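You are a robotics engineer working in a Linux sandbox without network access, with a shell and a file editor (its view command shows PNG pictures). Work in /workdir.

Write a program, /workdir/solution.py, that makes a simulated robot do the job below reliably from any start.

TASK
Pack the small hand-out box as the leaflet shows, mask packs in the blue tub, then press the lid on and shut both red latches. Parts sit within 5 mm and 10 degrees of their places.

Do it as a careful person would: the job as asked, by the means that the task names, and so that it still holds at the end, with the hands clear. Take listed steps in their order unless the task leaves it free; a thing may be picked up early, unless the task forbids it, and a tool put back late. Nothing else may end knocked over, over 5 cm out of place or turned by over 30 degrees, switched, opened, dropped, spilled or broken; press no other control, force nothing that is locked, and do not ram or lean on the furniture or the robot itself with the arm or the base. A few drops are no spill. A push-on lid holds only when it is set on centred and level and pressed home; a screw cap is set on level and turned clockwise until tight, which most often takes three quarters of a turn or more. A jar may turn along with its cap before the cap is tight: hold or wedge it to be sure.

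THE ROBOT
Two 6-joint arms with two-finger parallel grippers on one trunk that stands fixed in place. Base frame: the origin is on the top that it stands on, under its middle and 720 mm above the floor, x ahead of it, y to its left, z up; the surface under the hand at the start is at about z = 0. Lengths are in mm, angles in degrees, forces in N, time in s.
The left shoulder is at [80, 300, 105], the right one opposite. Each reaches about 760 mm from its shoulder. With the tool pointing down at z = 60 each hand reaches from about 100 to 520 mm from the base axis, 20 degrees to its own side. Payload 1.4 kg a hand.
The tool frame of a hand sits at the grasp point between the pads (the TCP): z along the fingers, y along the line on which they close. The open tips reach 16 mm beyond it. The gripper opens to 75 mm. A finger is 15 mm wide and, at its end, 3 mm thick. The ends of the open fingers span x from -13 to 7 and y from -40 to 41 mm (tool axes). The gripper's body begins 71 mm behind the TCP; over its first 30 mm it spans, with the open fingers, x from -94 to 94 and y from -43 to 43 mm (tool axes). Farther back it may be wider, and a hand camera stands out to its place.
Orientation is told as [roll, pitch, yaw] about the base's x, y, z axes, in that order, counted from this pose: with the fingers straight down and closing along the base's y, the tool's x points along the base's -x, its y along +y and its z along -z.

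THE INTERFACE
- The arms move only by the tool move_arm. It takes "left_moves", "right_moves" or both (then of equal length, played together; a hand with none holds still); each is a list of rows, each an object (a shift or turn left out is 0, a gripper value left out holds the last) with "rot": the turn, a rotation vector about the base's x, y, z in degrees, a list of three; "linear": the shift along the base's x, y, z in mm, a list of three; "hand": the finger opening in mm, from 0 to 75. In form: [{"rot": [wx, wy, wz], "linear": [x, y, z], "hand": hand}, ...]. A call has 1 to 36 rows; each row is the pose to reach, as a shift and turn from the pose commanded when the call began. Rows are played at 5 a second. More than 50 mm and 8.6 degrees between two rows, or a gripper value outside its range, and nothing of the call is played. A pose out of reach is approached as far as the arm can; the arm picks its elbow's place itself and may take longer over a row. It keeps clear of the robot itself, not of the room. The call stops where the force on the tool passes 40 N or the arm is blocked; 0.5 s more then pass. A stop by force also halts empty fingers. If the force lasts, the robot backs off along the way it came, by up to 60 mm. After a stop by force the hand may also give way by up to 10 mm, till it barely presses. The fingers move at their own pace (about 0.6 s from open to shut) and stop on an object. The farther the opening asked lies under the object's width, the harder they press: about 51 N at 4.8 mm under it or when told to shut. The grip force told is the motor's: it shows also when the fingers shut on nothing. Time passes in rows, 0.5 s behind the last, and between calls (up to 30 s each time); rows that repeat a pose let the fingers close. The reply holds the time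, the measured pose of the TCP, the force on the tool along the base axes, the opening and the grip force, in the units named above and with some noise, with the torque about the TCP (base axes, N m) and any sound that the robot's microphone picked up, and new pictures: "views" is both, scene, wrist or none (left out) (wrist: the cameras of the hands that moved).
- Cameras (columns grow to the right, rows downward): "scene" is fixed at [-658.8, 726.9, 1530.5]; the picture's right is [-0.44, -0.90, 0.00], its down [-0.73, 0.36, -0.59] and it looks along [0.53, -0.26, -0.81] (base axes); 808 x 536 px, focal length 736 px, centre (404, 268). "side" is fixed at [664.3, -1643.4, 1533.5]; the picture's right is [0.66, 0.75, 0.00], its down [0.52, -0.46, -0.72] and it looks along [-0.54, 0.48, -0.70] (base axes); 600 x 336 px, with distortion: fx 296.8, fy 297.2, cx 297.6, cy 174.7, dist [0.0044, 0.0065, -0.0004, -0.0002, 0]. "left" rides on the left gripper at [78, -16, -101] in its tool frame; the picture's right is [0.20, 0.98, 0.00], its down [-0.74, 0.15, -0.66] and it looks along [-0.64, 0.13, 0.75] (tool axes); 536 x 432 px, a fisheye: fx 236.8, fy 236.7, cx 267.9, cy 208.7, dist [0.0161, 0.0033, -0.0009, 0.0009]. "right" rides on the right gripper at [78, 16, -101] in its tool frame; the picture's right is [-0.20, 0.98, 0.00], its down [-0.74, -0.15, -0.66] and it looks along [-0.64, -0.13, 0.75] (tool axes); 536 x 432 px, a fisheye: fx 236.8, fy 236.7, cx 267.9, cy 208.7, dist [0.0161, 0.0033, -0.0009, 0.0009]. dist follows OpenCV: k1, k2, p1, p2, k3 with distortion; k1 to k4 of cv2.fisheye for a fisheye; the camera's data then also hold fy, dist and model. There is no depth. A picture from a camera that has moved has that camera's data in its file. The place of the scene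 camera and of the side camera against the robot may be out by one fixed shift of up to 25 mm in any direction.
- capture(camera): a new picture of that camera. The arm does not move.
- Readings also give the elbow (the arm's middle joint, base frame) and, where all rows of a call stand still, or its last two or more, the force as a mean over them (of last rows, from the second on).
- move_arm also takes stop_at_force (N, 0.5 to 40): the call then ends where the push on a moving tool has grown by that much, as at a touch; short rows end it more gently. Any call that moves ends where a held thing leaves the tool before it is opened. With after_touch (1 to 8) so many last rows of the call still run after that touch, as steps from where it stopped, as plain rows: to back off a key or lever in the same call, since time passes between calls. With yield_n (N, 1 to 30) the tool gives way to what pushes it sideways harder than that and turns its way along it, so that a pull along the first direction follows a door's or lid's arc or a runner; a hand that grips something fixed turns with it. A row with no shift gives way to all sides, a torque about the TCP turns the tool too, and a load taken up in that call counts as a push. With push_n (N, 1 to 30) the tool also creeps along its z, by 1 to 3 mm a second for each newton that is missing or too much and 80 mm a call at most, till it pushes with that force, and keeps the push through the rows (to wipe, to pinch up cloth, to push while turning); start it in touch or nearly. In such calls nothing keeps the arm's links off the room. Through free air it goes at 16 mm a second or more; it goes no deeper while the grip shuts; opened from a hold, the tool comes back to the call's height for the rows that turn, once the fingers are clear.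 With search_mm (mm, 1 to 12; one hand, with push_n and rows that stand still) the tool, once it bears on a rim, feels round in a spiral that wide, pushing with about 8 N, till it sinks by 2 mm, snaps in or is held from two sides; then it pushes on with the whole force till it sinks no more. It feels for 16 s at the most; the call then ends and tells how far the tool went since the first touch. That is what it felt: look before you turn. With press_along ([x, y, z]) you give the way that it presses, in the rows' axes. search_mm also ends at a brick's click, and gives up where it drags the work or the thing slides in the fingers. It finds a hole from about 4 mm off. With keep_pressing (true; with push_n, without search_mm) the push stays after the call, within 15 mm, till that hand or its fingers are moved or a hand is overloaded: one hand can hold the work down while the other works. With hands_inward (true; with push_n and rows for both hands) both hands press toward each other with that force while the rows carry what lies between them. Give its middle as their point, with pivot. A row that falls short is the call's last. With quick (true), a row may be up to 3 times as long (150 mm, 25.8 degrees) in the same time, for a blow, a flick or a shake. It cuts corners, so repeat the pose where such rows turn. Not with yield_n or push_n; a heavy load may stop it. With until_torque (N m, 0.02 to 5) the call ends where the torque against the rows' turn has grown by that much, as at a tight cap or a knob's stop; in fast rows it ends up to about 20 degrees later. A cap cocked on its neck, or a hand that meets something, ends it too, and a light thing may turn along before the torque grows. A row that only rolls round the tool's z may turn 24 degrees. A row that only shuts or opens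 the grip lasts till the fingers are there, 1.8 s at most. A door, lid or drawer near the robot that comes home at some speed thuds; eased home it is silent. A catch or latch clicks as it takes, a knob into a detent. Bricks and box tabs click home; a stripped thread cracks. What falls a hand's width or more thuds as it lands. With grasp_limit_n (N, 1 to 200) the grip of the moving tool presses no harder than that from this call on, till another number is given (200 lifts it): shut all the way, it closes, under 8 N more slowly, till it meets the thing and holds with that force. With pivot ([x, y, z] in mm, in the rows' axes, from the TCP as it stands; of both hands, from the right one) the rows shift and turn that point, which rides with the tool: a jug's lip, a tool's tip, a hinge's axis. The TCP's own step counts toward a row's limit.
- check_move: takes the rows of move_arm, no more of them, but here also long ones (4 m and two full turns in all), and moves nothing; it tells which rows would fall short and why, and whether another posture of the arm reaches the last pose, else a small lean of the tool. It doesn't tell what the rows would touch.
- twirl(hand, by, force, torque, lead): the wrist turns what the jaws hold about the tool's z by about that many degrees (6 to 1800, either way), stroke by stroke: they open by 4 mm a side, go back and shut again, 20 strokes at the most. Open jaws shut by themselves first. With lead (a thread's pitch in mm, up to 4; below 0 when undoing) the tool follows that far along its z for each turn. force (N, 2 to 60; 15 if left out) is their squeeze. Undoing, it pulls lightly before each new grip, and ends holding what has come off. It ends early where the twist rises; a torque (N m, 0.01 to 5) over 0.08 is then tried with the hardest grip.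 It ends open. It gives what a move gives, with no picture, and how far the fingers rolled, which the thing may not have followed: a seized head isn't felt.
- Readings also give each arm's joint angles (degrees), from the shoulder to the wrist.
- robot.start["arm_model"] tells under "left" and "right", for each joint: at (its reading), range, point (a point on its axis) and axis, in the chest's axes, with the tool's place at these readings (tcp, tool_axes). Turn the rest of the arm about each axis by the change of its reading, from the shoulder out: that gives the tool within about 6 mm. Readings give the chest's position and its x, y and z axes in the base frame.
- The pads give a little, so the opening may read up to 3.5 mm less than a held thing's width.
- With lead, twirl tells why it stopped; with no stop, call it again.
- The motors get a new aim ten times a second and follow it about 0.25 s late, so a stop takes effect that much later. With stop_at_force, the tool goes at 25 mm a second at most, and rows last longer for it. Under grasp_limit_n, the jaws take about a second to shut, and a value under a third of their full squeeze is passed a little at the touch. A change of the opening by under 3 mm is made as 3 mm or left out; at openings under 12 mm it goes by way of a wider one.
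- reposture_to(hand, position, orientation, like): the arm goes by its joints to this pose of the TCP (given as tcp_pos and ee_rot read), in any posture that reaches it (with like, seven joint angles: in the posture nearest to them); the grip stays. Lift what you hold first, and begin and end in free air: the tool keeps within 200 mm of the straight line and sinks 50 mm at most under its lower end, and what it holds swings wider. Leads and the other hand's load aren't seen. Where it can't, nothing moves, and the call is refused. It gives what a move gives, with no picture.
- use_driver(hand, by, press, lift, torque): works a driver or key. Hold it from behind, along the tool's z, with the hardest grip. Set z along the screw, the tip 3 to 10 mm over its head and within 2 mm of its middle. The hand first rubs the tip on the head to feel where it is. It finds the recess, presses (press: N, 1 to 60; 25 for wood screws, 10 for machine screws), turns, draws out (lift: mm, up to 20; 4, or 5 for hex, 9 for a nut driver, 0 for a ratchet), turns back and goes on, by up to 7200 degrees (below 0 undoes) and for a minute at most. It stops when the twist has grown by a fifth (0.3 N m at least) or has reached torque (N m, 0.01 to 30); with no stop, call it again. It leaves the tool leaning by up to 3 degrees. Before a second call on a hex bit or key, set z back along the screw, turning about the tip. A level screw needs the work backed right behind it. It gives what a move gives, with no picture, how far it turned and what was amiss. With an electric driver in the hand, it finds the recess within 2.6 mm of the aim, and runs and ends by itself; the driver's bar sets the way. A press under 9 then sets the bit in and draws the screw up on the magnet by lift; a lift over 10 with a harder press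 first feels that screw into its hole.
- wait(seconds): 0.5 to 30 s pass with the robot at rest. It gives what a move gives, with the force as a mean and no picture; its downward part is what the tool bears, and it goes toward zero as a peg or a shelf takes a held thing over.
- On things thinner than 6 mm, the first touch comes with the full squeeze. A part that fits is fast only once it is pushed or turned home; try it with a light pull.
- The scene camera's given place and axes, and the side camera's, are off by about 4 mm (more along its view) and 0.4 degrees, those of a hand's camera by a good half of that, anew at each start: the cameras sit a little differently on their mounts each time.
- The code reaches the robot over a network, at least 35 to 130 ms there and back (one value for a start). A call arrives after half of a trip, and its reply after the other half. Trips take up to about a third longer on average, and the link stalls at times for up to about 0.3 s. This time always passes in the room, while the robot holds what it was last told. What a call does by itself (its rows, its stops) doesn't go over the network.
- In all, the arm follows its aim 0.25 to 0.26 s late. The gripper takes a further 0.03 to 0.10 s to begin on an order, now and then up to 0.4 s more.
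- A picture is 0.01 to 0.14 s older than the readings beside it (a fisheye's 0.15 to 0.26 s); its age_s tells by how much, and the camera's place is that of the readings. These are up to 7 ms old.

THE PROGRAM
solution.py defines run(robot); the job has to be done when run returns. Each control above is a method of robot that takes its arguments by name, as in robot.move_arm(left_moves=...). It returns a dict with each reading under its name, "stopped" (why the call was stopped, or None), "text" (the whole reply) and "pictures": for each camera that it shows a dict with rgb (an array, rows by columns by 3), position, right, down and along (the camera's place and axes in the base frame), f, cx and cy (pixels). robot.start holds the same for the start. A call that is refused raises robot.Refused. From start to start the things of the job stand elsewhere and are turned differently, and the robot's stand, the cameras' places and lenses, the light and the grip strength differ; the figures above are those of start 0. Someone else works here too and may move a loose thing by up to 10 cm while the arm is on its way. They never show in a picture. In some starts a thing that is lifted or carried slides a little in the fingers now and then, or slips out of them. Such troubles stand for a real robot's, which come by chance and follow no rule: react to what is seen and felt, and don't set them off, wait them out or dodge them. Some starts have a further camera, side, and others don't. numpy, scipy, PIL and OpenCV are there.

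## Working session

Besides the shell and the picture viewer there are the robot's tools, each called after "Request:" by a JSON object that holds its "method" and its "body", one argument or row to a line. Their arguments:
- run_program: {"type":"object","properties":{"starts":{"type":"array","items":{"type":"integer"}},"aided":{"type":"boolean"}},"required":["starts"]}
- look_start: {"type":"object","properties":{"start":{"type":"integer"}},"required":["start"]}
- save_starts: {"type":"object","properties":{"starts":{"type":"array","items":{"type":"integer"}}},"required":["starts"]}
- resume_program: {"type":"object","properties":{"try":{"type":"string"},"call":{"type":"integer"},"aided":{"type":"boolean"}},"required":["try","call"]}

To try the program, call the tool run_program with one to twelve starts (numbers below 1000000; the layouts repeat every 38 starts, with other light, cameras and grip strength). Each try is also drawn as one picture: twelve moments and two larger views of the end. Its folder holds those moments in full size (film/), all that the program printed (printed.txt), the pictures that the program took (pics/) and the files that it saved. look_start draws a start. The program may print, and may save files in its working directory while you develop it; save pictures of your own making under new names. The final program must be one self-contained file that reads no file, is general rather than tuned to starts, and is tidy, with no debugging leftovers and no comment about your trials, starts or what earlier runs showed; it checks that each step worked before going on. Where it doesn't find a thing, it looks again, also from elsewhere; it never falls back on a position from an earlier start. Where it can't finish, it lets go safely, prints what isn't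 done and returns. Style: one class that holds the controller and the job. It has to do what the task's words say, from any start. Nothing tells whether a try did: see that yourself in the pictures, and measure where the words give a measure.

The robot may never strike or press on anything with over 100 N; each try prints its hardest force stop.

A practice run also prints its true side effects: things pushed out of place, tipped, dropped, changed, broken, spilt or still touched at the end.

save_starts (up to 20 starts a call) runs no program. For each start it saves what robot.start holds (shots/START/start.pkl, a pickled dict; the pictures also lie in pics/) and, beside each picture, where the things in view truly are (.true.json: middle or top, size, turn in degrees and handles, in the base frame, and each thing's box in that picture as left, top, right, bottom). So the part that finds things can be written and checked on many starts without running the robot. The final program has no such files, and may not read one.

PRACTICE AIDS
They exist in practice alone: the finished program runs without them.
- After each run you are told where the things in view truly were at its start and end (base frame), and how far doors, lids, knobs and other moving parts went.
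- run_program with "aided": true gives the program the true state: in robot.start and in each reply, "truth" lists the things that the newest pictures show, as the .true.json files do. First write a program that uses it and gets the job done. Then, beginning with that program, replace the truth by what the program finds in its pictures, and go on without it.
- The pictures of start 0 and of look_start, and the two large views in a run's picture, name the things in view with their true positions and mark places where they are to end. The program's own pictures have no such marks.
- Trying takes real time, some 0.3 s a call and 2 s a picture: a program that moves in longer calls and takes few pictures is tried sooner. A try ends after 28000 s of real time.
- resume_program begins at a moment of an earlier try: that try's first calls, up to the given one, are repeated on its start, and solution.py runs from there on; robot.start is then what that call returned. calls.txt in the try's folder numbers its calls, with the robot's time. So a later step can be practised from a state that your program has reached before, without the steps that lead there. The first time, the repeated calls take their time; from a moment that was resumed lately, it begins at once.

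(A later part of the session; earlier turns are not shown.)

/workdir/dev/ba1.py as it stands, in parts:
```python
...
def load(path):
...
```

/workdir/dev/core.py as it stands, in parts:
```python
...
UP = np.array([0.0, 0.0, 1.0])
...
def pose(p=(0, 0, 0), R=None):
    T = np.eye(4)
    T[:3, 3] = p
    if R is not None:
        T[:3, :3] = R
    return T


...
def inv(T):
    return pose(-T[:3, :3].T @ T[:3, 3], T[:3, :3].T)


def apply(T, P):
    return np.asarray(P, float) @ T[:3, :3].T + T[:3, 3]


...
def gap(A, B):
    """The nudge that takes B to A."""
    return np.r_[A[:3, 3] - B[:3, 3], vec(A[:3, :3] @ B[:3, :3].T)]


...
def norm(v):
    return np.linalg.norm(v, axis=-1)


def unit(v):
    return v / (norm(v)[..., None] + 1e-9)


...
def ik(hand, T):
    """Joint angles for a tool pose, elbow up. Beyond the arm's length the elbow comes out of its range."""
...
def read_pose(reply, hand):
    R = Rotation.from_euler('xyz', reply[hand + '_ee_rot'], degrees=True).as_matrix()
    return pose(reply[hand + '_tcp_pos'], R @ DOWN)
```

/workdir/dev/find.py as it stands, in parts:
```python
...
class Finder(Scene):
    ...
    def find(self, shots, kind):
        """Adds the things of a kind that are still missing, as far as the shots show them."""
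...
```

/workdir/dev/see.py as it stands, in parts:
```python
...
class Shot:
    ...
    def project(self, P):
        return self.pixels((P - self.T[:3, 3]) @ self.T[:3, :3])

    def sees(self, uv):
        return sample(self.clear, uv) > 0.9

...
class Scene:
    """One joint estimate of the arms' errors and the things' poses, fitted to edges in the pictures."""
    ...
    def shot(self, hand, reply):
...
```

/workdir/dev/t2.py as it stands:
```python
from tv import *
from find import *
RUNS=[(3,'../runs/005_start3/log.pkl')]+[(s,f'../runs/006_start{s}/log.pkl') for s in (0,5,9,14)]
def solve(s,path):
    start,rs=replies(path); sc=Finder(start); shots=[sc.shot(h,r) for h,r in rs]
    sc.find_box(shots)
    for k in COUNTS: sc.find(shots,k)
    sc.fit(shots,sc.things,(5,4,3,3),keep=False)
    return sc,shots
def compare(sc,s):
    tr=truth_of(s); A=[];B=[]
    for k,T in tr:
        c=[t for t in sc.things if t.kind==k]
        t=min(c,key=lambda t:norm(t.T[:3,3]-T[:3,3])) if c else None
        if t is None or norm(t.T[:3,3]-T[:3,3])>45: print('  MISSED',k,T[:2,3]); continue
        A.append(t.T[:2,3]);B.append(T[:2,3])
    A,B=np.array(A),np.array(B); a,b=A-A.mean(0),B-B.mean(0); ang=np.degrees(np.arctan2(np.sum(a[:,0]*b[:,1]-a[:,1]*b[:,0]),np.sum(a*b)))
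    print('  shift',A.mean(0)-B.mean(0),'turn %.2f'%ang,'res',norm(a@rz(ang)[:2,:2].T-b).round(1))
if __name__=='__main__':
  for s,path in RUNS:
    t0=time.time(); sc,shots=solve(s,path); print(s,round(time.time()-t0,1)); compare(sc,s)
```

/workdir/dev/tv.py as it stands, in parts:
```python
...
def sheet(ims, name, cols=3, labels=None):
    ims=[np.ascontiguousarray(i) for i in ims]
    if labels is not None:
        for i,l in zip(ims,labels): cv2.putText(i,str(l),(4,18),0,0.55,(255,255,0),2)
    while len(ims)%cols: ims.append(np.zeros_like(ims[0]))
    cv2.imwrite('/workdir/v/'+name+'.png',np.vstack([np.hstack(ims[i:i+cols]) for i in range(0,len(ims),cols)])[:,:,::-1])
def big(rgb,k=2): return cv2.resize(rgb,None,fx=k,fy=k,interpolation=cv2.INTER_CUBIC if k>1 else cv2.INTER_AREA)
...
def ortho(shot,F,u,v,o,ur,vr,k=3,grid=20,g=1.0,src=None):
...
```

```bash
cd /workdir/dev; cat > a.py <<'E'
from tv import *
log=pickle.load(open('../runs/007_start3/log.pkl','rb'))
h='left'; t0=0
for e in log[9:]:
    if e['hand']!=h or e['tag'] in ('p',''): continue
    m=read_pose(e['r'],h); c=e['cmd'][h]
    print(e['tag'].ljust(7),'%.1f'%(e['r']['t']-t0),c[:3,3].round(1),'err',gap(m,c)[:3].round(1),'lag',(ik(h,c)-ik(h,m)).round(2)[:4],'F',e['r'][h+'_ft_force']); t0=e['r']['t']
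sheet([big(e['r']['pictures']['left']['rgb'][:260,100:440],2) for e in log if e['tag'] in ('p','p0')],'a',3)
E
python3 a.py | sed 's/  */ /g'
```

```text
arrive 26.6 [330.3 110.7 150. ] err [ 0.1 -1.8 2.6] lag [-0.16 0.54 -0.06 0.45] F [-2.9, 2.5, -4.0]
hold 0.8 [330.3 110.7 150. ] err [-1.3 -1.3 2.5] lag [-0.14 0.63 -0.23 0.25] F [0.8, -0.2, 2.0]
hold 0.8 [330.3 110.7 150. ] err [-1.3 -1.3 2.4] lag [-0.12 0.54 -0.14 0.16] F [0.6, -0.5, 0.0]
small 0.9 [331.3 110.7 150. ] err [-0.6 -1.1 1.7] lag [-0.06 0.33 -0.04 0.14] F [-3.0, 2.6, -3.1]
small 0.8 [332.3 110.7 150. ] err [-1. -1.1 1.2] lag [-0.06 0.25 -0.06 0.05] F [-4.1, 2.5, -3.3]
small 0.9 [333.3 110.7 150. ] err [-1.4 -1.4 0.9] lag [-0.12 0.21 -0.08 0.02] F [-4.5, 1.9, -2.5]
small 0.8 [334.3 110.7 150. ] err [-0.7 -1. 0.4] lag [ 0. 0.14 -0.11 0.11] F [-5.1, 2.2, -1.9]
small 0.8 [333.3 110.7 150. ] err [ 0.1 -1.4 0.6] lag [0. 0.01 0.11 0.11] F [1.0, 0.1, 0.8]
small 0.8 [332.3 110.7 150. ] err [ 1. -1.3 0.6] lag [ 0.09 -0.16 0.34 0.05] F [0.4, -1.0, 1.1]
small 0.9 [331.3 110.7 150. ] err [ 2. -1.3 0.6] lag [ 0.18 -0.36 0.61 -0.01] F [0.1, -1.3, 0.5]
small 0.8 [330.3 110.7 150. ] err [ 0.9 -1. -0.9] lag [ 0.09 -0.49 0.41 -0.12] F [4.4, -2.0, 1.9]
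small 0.8 [329.3 110.7 150. ] err [ 0.2 -0.2 -0.9] lag [ 0.15 -0.44 0.32 -0.27] F [3.8, -2.2, 1.6]
small 0.8 [329.3 111.7 150. ] err [-0.9 0.1 -1.7] lag [ 0.09 -0.37 0.02 -0.27] F [4.4, -1.9, 1.9]
small 0.9 [329.3 112.7 150. ] err [-1.1 -0.2 -1.4] lag [ 0.03 -0.28 -0.02 -0.22] F [4.4, -2.8, 2.0]
small 0.8 [329.3 113.7 150. ] err [-1.2 -0.9 -1.3] lag [-0.08 -0.35 0.1 -0.26] F [3.9, -3.1, 2.0]
small 0.8 [329.3 114.7 150. ] err [-1.3 -0.8 -0.9] lag [-0.06 -0.32 0.14 -0.34] F [4.6, -3.3, 1.9]
small 0.8 [329.3 113.7 150. ] err [-1.2 -0.1 -0.9] lag [ 0.04 -0.25 0.06 -0.32] F [-1.7, 0.1, -1.2]
small 0.9 [329.3 112.7 150. ] err [-1.1 0.9 -0.8] lag [ 0.19 -0.15 -0.05 -0.32] F [-0.8, 0.8, -2.5]
small 0.8 [329.3 111.7 150. ] err [-1.4 1.3 -1.1] lag [ 0.21 -0.04 -0.27 -0.21] F [-2.2, 1.3, -1.7]
small 0.8 [329.3 110.7 150. ] err [-0.8 1.2 0.1] lag [ 0.25 0. -0.03 -0.27] F [-2.5, 1.8, -1.6]
small 0.8 [329.3 109.7 150. ] err [0.1 1.2 0.7] lag [ 0.35 0.02 0.1 -0.2 ] F [-3.9, 3.1, -2.1]
small 0.8 [329.3 109.7 149. ] err [-0.6 0.6 1.8] lag [ 0.17 0.13 0.22 -0.33] F [-0.5, 0.1, 1.6]
small 0.9 [329.3 109.7 148. ] err [-1.6 1.1 1.1] lag [ 0.17 0.01 0.18 -0.58] F [1.1, -0.4, 1.5]
small 0.8 [329.3 109.7 147. ] err [-1. 1.2 1.2] lag [ 0.23 0. 0.22 -0.52] F [0.2, -1.1, 1.3]
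small 0.8 [329.3 109.7 146. ] err [-1.4 0.6 1.1] lag [ 0.1 0. 0.2 -0.5] F [1.0, -0.1, 2.7]
small 0.8 [329.3 109.7 147. ] err [-0.7 0.5 0.3] lag [ 0.14 -0.02 0.06 -0.24] F [-3.6, 2.4, -3.0]
small 0.8 [329.3 109.7 148. ] err [-0.2 0.1 0.4] lag [ 0.14 0.04 0.02 -0.04] F [-1.8, 2.5, -2.9]
small 0.9 [329.3 109.7 149. ] err [-0. -0.2 0.3] lag [ 0.1 0.06 -0.02 0.07] F [-2.6, 2.1, -2.3]
small 0.8 [329.3 109.7 150. ] err [ 0.6 -0.7 0.7] lag [0.1 0.08 0.06 0.19] F [-4.3, 2.8, -2.9]
small 0.8 [329.3 109.7 151. ] err [ 0.4 -0.9 0.2] lag [ 0.06 0.11 -0.09 0.32] F [-4.0, 3.1, -2.4]
down1 0.8 [329.3 109.7 121. ] err [-4.7 2.3 1.1] lag [ 0.04 -0.35 0.54 -1.75] F [4.6, -2.7, 1.2]
hold 0.9 [329.3 109.7 121. ] err [-1.2 -0. 0.3] lag [ 0.02 -0.3 0.39 -0.61] F [4.6, -2.5, 0.4]
up1 0.8 [329.3 109.7 151. ] err [ 3.4 -3.3 1.3] lag [-0.01 0.2 0.11 1.07] F [-4.0, 2.9, -1.7]
hold 0.8 [329.3 109.7 151. ] err [-0.3 -0.8 1.5] lag [ 0.03 0.12 0.18 -0.06] F [-4.2, 3.2, -3.0]
down3 1.2 [329.3 109.7 121. ] err [-3.2 1.4 -0.3] lag [ 0.07 -0.22 0.1 -0.91] F [4.3, -1.7, 1.3]
hold 0.8 [329.3 109.7 121. ] err [-1.5 0.5 -0.7] lag [ 0.07 -0.16 -0.01 -0.34] F [3.9, -1.8, 0.5]
up3 1.3 [329.3 109.7 151. ] err [ 1.3 -1. -0.2] lag [ 0.12 0.35 -0.47 0.87] F [-3.9, 2.7, -2.0]
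hold 0.8 [329.3 109.7 151. ] err [-0.4 -0. 0.3] lag [ 0.12 0.39 -0.44 0.39] F [-4.1, 2.1, -2.1]
down8 2.2 [329.3 109.7 121. ] err [-1.4 0.2 0.4] lag [ 0.05 -0.32 0.43 -0.73] F [2.8, -1.7, 1.4]
hold 0.8 [329.3 109.7 121. ] err [-0.9 -0.1 0.3] lag [ 0.07 -0.24 0.32 -0.48] F [3.2, -1.6, 1.4]
up8 2.2 [329.3 109.7 151. ] err [ 1.3 -0.9 0. ] lag [ 0.13 0.04 -0.04 0.43] F [-3.7, 3.5, -1.8]
hold 0.9 [329.3 109.7 151. ] err [ 0.9 -0.7 0.5] lag [ 0.15 -0.07 0.2 0.11] F [-4.0, 2.2, -1.8]
arrive 2.2 [511.1 135.8 150. ] err [-5.4 -0.9 -0.3] lag [-0.16 0.13 0.09 -0.94] F [-5.5, 2.0, -1.2]
hold 0.8 [511.1 135.8 150. ] err [-2.8 -0.6 0.5] lag [-0.09 0.14 0.05 -0.52] F [1.2, -1.2, 2.1]
hold 0.8 [511.1 135.8 150. ] err [-2.7 -0.6 0.5] lag [-0.09 0.12 0.09 -0.54] F [0.9, -1.4, 2.1]
small 0.9 [512.1 135.8 150. ] err [-2.4 -0.9 1. ] lag [-0.12 0.24 -0.06 -0.3 ] F [-6.2, 2.0, -2.5]
small 0.8 [513.1 135.8 150. ] err [-3.2 -1. 1. ] lag [-0.18 0.45 -0.37 -0.19] F [-6.4, 1.6, -3.6]
small 0.8 [514.1 135.8 150. ] err [-1.6 -1.2 0.3] lag [-0.14 0.29 -0.37 0.17] F [-7.0, 2.1, -2.9]
small 0.8 [515.1 135.8 150. ] err [-0.7 -1.2 0.3] lag [-0.09 0.22 -0.3 0.31] F [-7.2, 2.2, -2.4]
small 0.9 [514.1 135.8 150. ] err [-0.5 -0.9 -0.4] lag [-0.07 -0. -0.06 0.09] F [2.4, -1.2, 1.8]
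small 0.9 [513.1 135.8 150. ] err [-0.5 -1.3 -1.3] lag [-0.09 -0.25 0.2 -0.12] F [4.4, -2.1, 2.6]
small 0.8 [512.1 135.8 150. ] err [-0.8 -0.6 -3.3] lag [-0.04 -0.49 0.22 -0.33] F [5.5, -3.3, 2.5]
small 0.8 [511.1 135.8 150. ] err [-1.1 -0.6 -3.8] lag [-0.06 -0.55 0.23 -0.42] F [6.4, -2.8, 2.1]
small 0.8 [510.1 135.8 150. ] err [-1.5 -0.3 -3.8] lag [-0.01 -0.47 0.14 -0.47] F [6.9, -2.9, 2.1]
small 0.9 [510.1 136.8 150. ] err [-1.2 -0.4 -3.5] lag [-0.01 -0.43 0.11 -0.34] F [4.2, -1.7, -0.7]
small 0.8 [510.1 137.8 150. ] err [-2. -0.7 -2.5] lag [-0.1 -0.34 0.19 -0.52] F [6.6, -2.7, 2.9]
small 0.8 [510.1 138.8 150. ] err [-1.9 -0.7 -2.4] lag [-0.09 -0.37 0.26 -0.56] F [6.1, -3.5, 2.8]
small 0.8 [510.1 139.8 150. ] err [-1.4 0.2 -2.5] lag [-0.01 -0.38 0.23 -0.52] F [6.2, -2.6, 1.2]
small 0.9 [510.1 138.8 150. ] err [-1.8 -0.2 -2.4] lag [-0.07 -0.31 0.15 -0.5 ] F [-0.3, 0.6, -2.3]
small 0.8 [510.1 137.8 150. ] err [-1.8 0.6 -2.3] lag [ 0.03 -0.2 -0. -0.46] F [-1.6, 0.5, -1.5]
small 0.8 [510.1 136.8 150. ] err [-2.3 0.5 -2.6] lag [ 0. -0.04 -0.31 -0.3 ] F [0.2, 0.3, 0.1]
small 0.8 [510.1 135.8 150. ] err [-0.4 0.1 0.7] lag [ 0.06 0.01 0.19 -0.22] F [-5.0, 2.7, -2.2]
small 0.9 [510.1 134.8 150. ] err [-1.1 -0.7 1.3] lag [-0.09 0.18 0.02 -0.16] F [-2.9, 1.8, -1.5]
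small 0.8 [510.1 134.8 149. ] err [-1.3 -0.5 1.6] lag [-0.05 0.16 0.16 -0.34] F [1.4, -0.4, 1.8]
small 0.8 [510.1 134.8 148. ] err [-2.1 -0.3 0.1] lag [-0.08 0.13 -0.06 -0.37] F [3.0, 0.7, 1.1]
small 0.8 [510.1 134.8 147. ] err [-1.6 -0.1 0.1] lag [-0.03 0.02 0.1 -0.42] F [2.4, -0.7, 2.3]
small 0.8 [510.1 134.8 146. ] err [-1.5 -0.3 0.5] lag [-0.05 -0.05 0.3 -0.56] F [1.8, -0.1, 1.1]
small 1.1 [510.1 134.8 147. ] err [-1.2 -0.3 -0.3] lag [-0.06 0. 0.01 -0.24] F [-4.6, 1.9, -1.9]
small 0.8 [510.1 134.8 148. ] err [-0.3 -0.7 0.7] lag [-0.04 0.17 -0.14 0.15] F [-5.5, 3.3, -2.7]
small 0.8 [510.1 134.8 149. ] err [ 0.4 -1.3 1.2] lag [-0.07 0.05 0.12 0.15] F [-5.0, 2.4, -2.5]
small 0.8 [510.1 134.8 150. ] err [ 0.5 -1.3 0.2] lag [-0.07 0.08 -0.16 0.4 ] F [-4.4, 2.5, -2.5]
small 0.8 [510.1 134.8 151. ] err [ 1.6 -1.1 2. ] lag [0.02 0.04 0.25 0.31] F [-6.4, 3.2, -3.4]
down1 0.9 [510.1 134.8 121. ] err [-5.9 2.3 -3.9] lag [ 0. -0.34 0.18 -1.73] F [6.7, -2.3, 1.0]
hold 0.8 [510.1 134.8 121. ] err [-2. 0.4 -2.7] lag [-0.01 -0.23 -0.04 -0.45] F [6.6, -2.1, 1.7]
up1 0.8 [510.1 134.8 151. ] err [ 5.1 -2.7 5. ] lag [0.03 0.37 0.02 1.52] F [-4.9, 2.5, -1.7]
hold 0.8 [510.1 134.8 151. ] err [ 0.5 -0.5 3. ] lag [ 0.03 0.18 0.31 -0.02] F [-6.4, 3.0, -3.6]
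down3 1.4 [510.1 134.8 121. ] err [-3.4 1.4 -2.4] lag [ 0.02 -0.24 0.16 -1.05] F [5.9, -2.6, 1.4]
hold 0.8 [510.1 134.8 121. ] err [-2.8 1.1 -2. ] lag [ 0.05 -0.19 0.13 -0.86] F [1.1, -1.7, -0.1]
up3 1.2 [510.1 134.8 151. ] err [ 2.8 -2.1 2.3] lag [-0.05 0.02 0.23 0.69] F [-6.4, 3.4, -1.9]
hold 0.8 [510.1 134.8 151. ] err [ 1. -1.4 2.3] lag [-0.04 -0. 0.42 0.04] F [-6.3, 3.0, -2.5]
down8 2.4 [510.1 134.8 121. ] err [-0.7 -0.5 -2.1] lag [-0.01 -0.71 0.86 -0.94] F [6.0, -2.5, 1.6]
hold 0.8 [510.1 134.8 121. ] err [-0.8 -0.1 -2.9] lag [ 0.02 -0.64 0.58 -0.73] F [5.8, -3.3, 2.1]
up8 2.2 [510.1 134.8 151. ] err [ 1.4 -0.6 1.9] lag [0.07 0.16 0.04 0.4 ] F [-6.4, 3.0, -3.2]
hold 0.8 [510.1 134.8 151. ] err [ 1. -0.4 1.7] lag [0.07 0.14 0.07 0.26] F [-5.9, 2.8, -2.4]
arrive 4.5 [170. 490.5 150. ] err [0.6 0.5 0.1] lag [-0.35 -0.07 0.1 0.06] F [3.0, 2.9, 2.4]
arrive 1.6 [170. 490.5 40. ] err [-2.6 -1.4 1.5] lag [ 0.05 0.67 -0.32 -0.34] F [0.1, -0.2, 1.9]
touch5 2.0 [170. 490.5 -10. ] err [-2.6 -1.9 28.1] lag [-0.07 3.51 3.35 -7.26] F [-1.9, -1.6, 1.8]
hold 0.9 [170. 490.5 -10. ] err [-1.8 -1.5 28.2] lag [-0.11 3.37 3.53 -7.3 ] F [-2.0, -2.4, 0.2]
hold 0.8 [170. 490.5 -10. ] err [-1.6 -1.4 28.3] lag [-0.14 3.43 3.51 -7.24] F [-2.3, -1.8, 0.3]
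up 1.0 [170. 490.5 10. ] err [-1.1 1.5 25.8] lag [ 0.13 2.55 3.77 -6.12] F [0.8, 0.0, -3.3]
hold 0.8 [170. 490.5 10. ] err [-1.4 0.3 27.2] lag [ 0.1 2.83 3.81 -6.54] F [1.9, 1.1, -1.5]
touch12 2.0 [168.6 490.8 -12.8] err [-1.4 -2.2 30.8] lag [-0.06 3.51 4.01 -8.22] F [-2.2, -3.1, 0.5]
hold 0.9 [168.6 490.8 -12.8] err [-1. -2.1 31. ] lag [-0.14 3.57 4.02 -8.19] F [0.0, -0.2, 0.7]
hold 0.8 [168.6 490.8 -12.8] err [-1. -2.1 31. ] lag [-0.14 3.57 4.02 -8.19] F [0.0, 0.3, -0.1]
up 1.0 [168.6 490.8 7.2] err [ 1.6 1.6 28.5] lag [-0.22 2.64 4.38 -6.73] F [-0.3, 0.7, -2.1]
hold 0.8 [168.6 490.8 7.2] err [ 0.9 -0.1 28.9] lag [-0.28 2.78 4.28 -7.06] F [0.0, 0.5, -1.9]
press 0.9 [169.5 490.7 33.6] err [-0.3 -0.7 1.7] lag [-0.02 0.12 0.26 -0.57] F [1.6, 2.6, 0.1]
press 0.8 [169.5 490.7 31.1] err [-0.7 -1.1 2.4] lag [ 0.01 0.3 0.24 -0.74] F [-1.0, -0.4, 1.0]
press 0.8 [169.5 490.7 28.6] err [-0.4 0.1 3. ] lag [ 0.1 0.2 0.51 -0.81] F [1.1, -0.2, 2.1]
press 0.8 [169.5 490.7 26.1] err [-0.4 -0.5 3. ] lag [ 0.02 0.22 0.47 -0.89] F [0.4, -0.5, 1.5]
press 0.8 [169.5 490.7 23.6] err [-0.5 -0.9 2.5] lag [-0. 0.26 0.3 -0.77] F [0.1, -0.2, 1.7]
press 0.9 [169.5 490.7 21.1] err [-0.7 -1.1 2.9] lag [ 0.01 0.37 0.3 -0.86] F [0.4, -0.8, 2.1]
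press 0.8 [169.5 490.7 18.6] err [-0.6 -0.4 2.9] lag [ 0.07 0.24 0.44 -0.87] F [0.1, 0.3, 2.2]
press 0.8 [169.5 490.7 16.1] err [-0.5 -0.7 3.2] lag [ 0.02 0.41 0.35 -0.86] F [-1.1, 0.2, 2.1]
press 0.8 [169.5 490.7 13.6] err [-0.6 -0.8 4.2] lag [ 0.01 0.46 0.53 -1.19] F [-0.6, 2.2, 9.0]
press 0.8 [169.5 490.7 11.1] err [-0.7 -0.8 5.9] lag [ 0.03 0.66 0.75 -1.61] F [1.3, 4.3, 18.3]
press 0.9 [169.5 490.7 8.6] err [-0.8 -1.1 7.7] lag [ 0.01 0.73 1.09 -2.22] F [-0.6, 2.5, 22.5]
press 0.8 [169.5 490.7 6.1] err [-1.6 -2.7 9.1] lag [-0.01 0.89 1.2 -2.89] F [0.0, 3.6, 26.8]
press 0.8 [169.5 490.7 3.6] err [-2.4 -3.3 9.8] lag [ 0.07 0.89 1.33 -3.31] F [1.1, 4.4, 29.7]
press 0.8 [169.5 490.7 1.1] err [-2.4 -3.5 11.8] lag [ 0.05 1.17 1.54 -3.81] F [0.7, 5.6, 33.7]
press 1.2 [169.5 490.7 -1.4] err [-0.8 -0.8 18.3] lag [ 0.06 2.01 2.47 -4.77] F [2.0, 1.4, 18.6]
press 0.8 [169.5 490.7 -3.9] err [-1.4 -2.6 19.6] lag [-0.04 2.19 2.52 -5.42] F [0.2, 3.5, 21.3]
up 1.4 [169.5 490.7 96.1] err [-1.4 1.8 10.8] lag [ 0.52 -0.12 2.55 -2.63] F [1.4, 0.0, -2.5]
```

View /workdir/v/a.png

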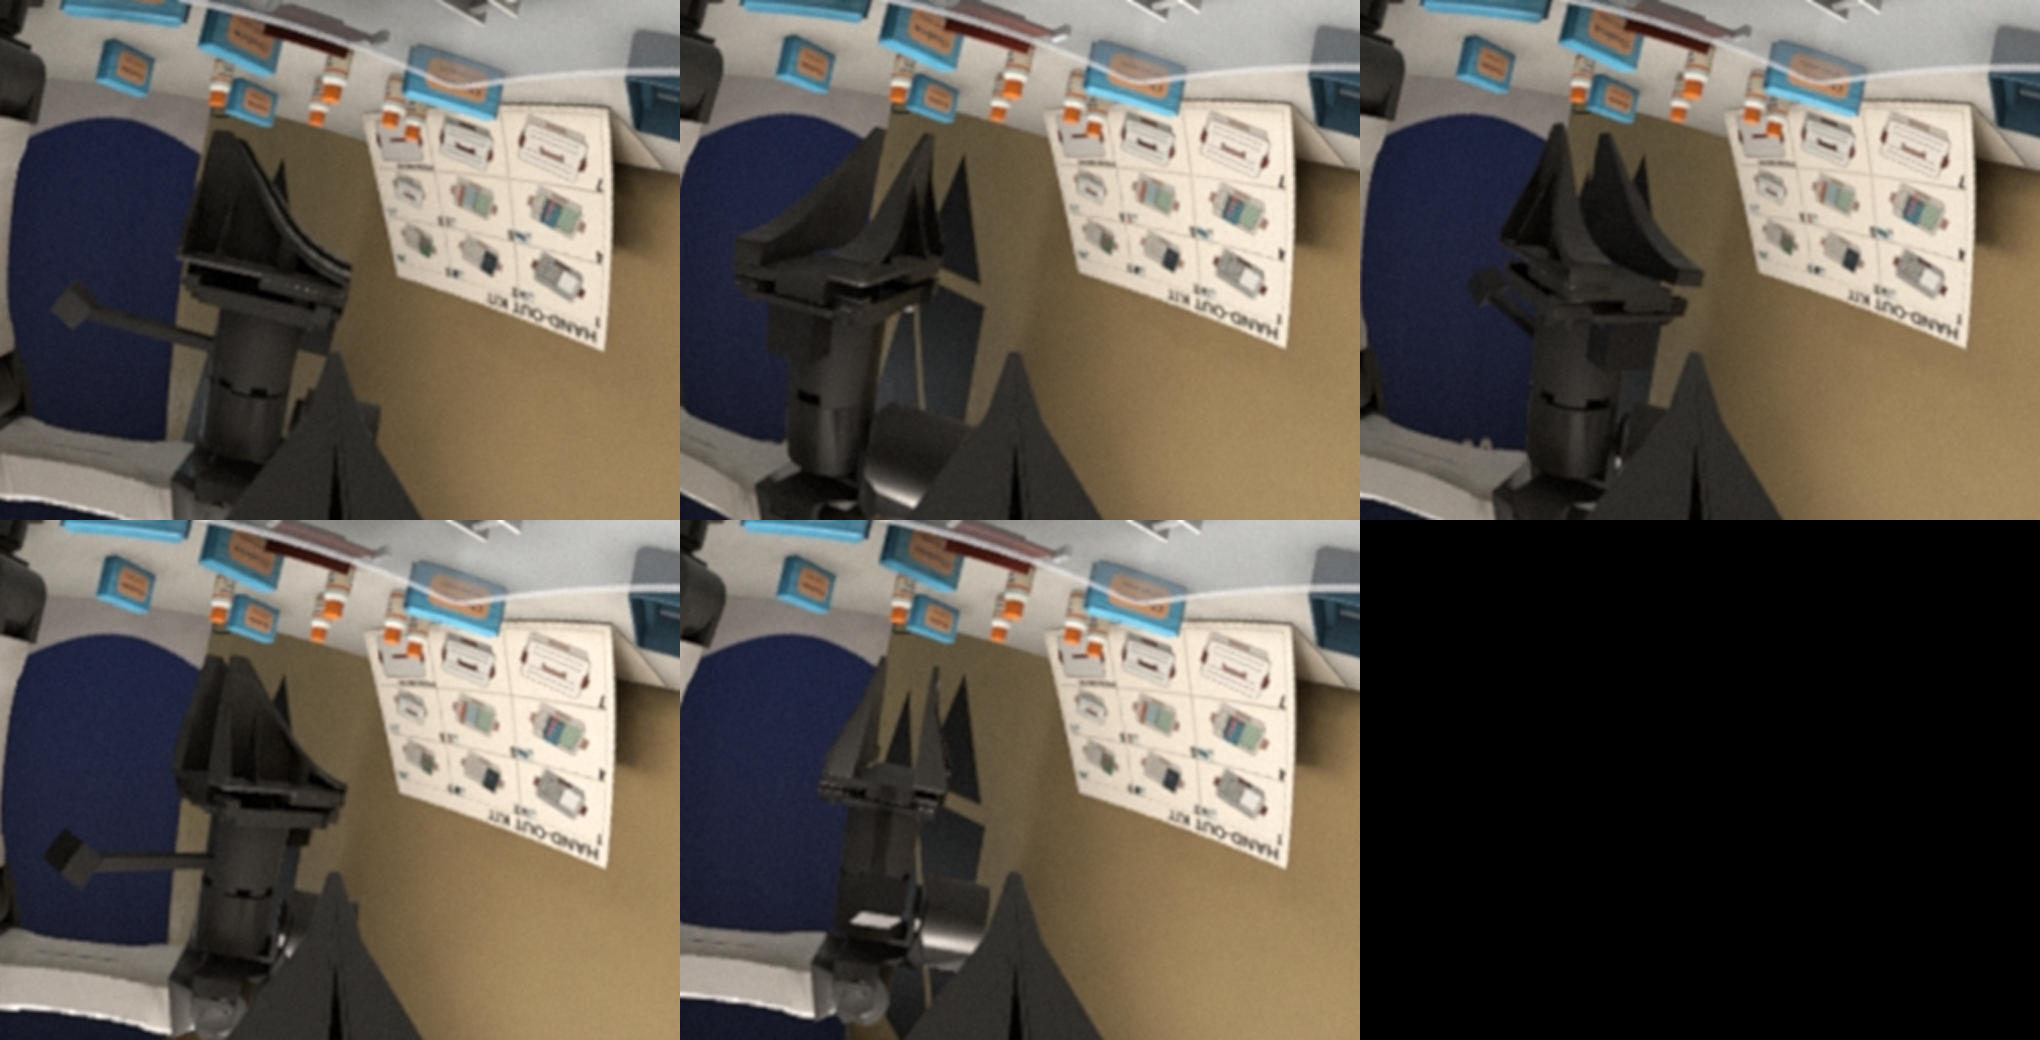

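```bash
cd /workdir/dev
cat > a.py <<'E'
from tv import *
sc,shots=pickle.load(open('s3.pkl','rb'))
ims=[]
def side(t,sh,ur,vr,k):
    d=unit((sh.T[:3,3]-t.T[:3,3])*(1,1,0)); return ortho(sh,pose(t.T[:3,3]),np.cross(UP,d),UP,(0,0,0),ur,vr,k=k,grid=10)
c=[]
for t in sc.things:
    if t.kind=='bottle':
        for sh in shots:
            v=sh.T[:3,3]-t.T[:3,3]-(0,0,35); uv=sh.project(apply(t.T,[[0,0,0],[0,0,66]]))
            if sh.sees(uv).all(): c.append((norm(uv[0]-uv[1]),t,sh))
c.sort(key=lambda x:-x[0])
ims=[side(t,sh,(-25,25),(-15,85),5) for _,t,sh in c[:4]]
row1=np.hstack(ims)
c=[]
for t in sc.things:
    if t.kind in('mask','wipes'):
        for sh in shots:
            uv=sh.project(apply(t.T,[[-50,0,0],[50,0,0],[50,0,56],[-50,0,56]]))
            if sh.sees(uv).all(): c.append((cv2.contourArea(uv.astype(np.float32)),t,sh))
c.sort(key=lambda x:-x[0]); ims=[]
for k in ('mask','wipes'):
    _,t,sh=[x for x in c if x[1].kind==k][0]; s=np.sign(apply(inv(t.T),sh.T[:3,3])[1])
    ims.append(ortho(sh,t.T,(-s,0,0),UP,(0,s*9.5,0),(-62.5,62.5),(-10,75),k=4,grid=10))
cv2.imwrite('../v/a.png',np.vstack([row1,np.hstack(ims)])[:,:,::-1])
E
python3 a.py
```

```text
(no output)
```

View /workdir/v/a.png

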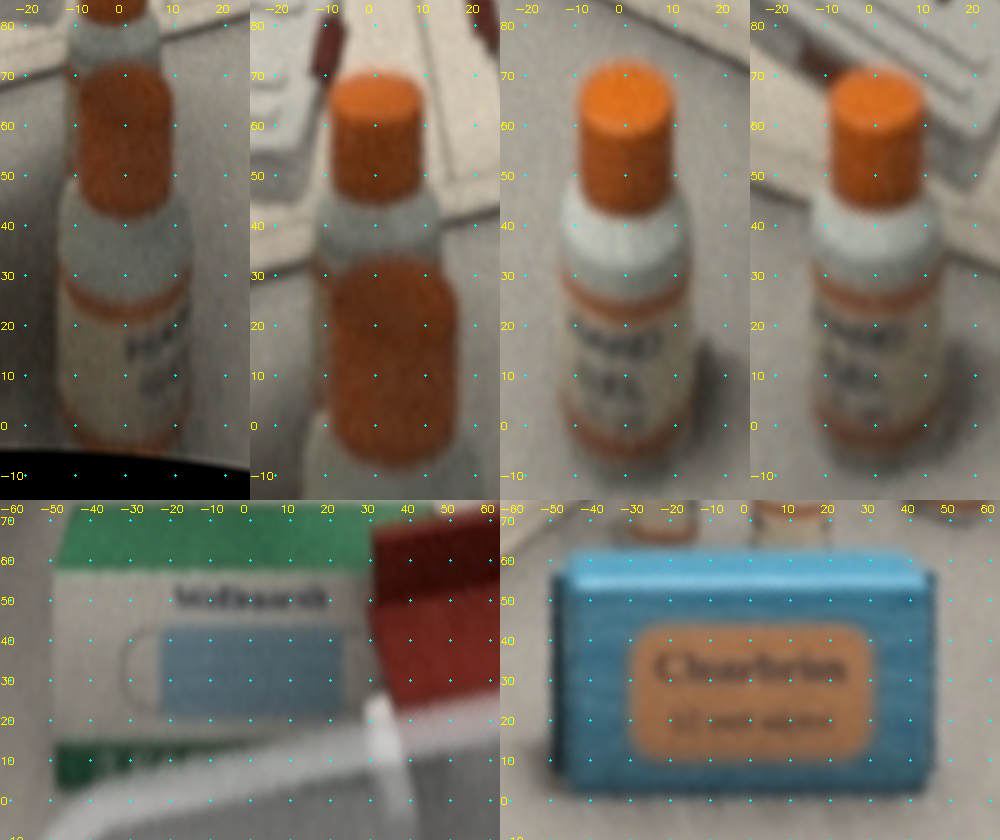

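```bash
cd /workdir/dev; cat > a.py <<'E'
from tv import *
log=pickle.load(open('../runs/007_start3/log.pkl','rb'))
sc=Scene(log[0]['r'])
ims=[]
for e in [e for e in log if e['tag'] in ('p','p0')][::3]:
    sh=sc.shot('left',e['r']); T=read_pose(e['r'],'right'); print(apply(inv(T),sh.T[:3,3]))
    for y in (17,35):
        ims.append(ortho(sh,T,(1,0,0),(0,0,-1),(0,y*np.sign(apply(inv(T),sh.T[:3,3])[1]),0),(-130,130),(-50,170),k=3,grid=20,g=0.55))
sheet(ims,'a',2)
E
python3 a.py
```

```text
[-76.5  309.95 -42.24]
[160.44 275.43 -41.65]
```

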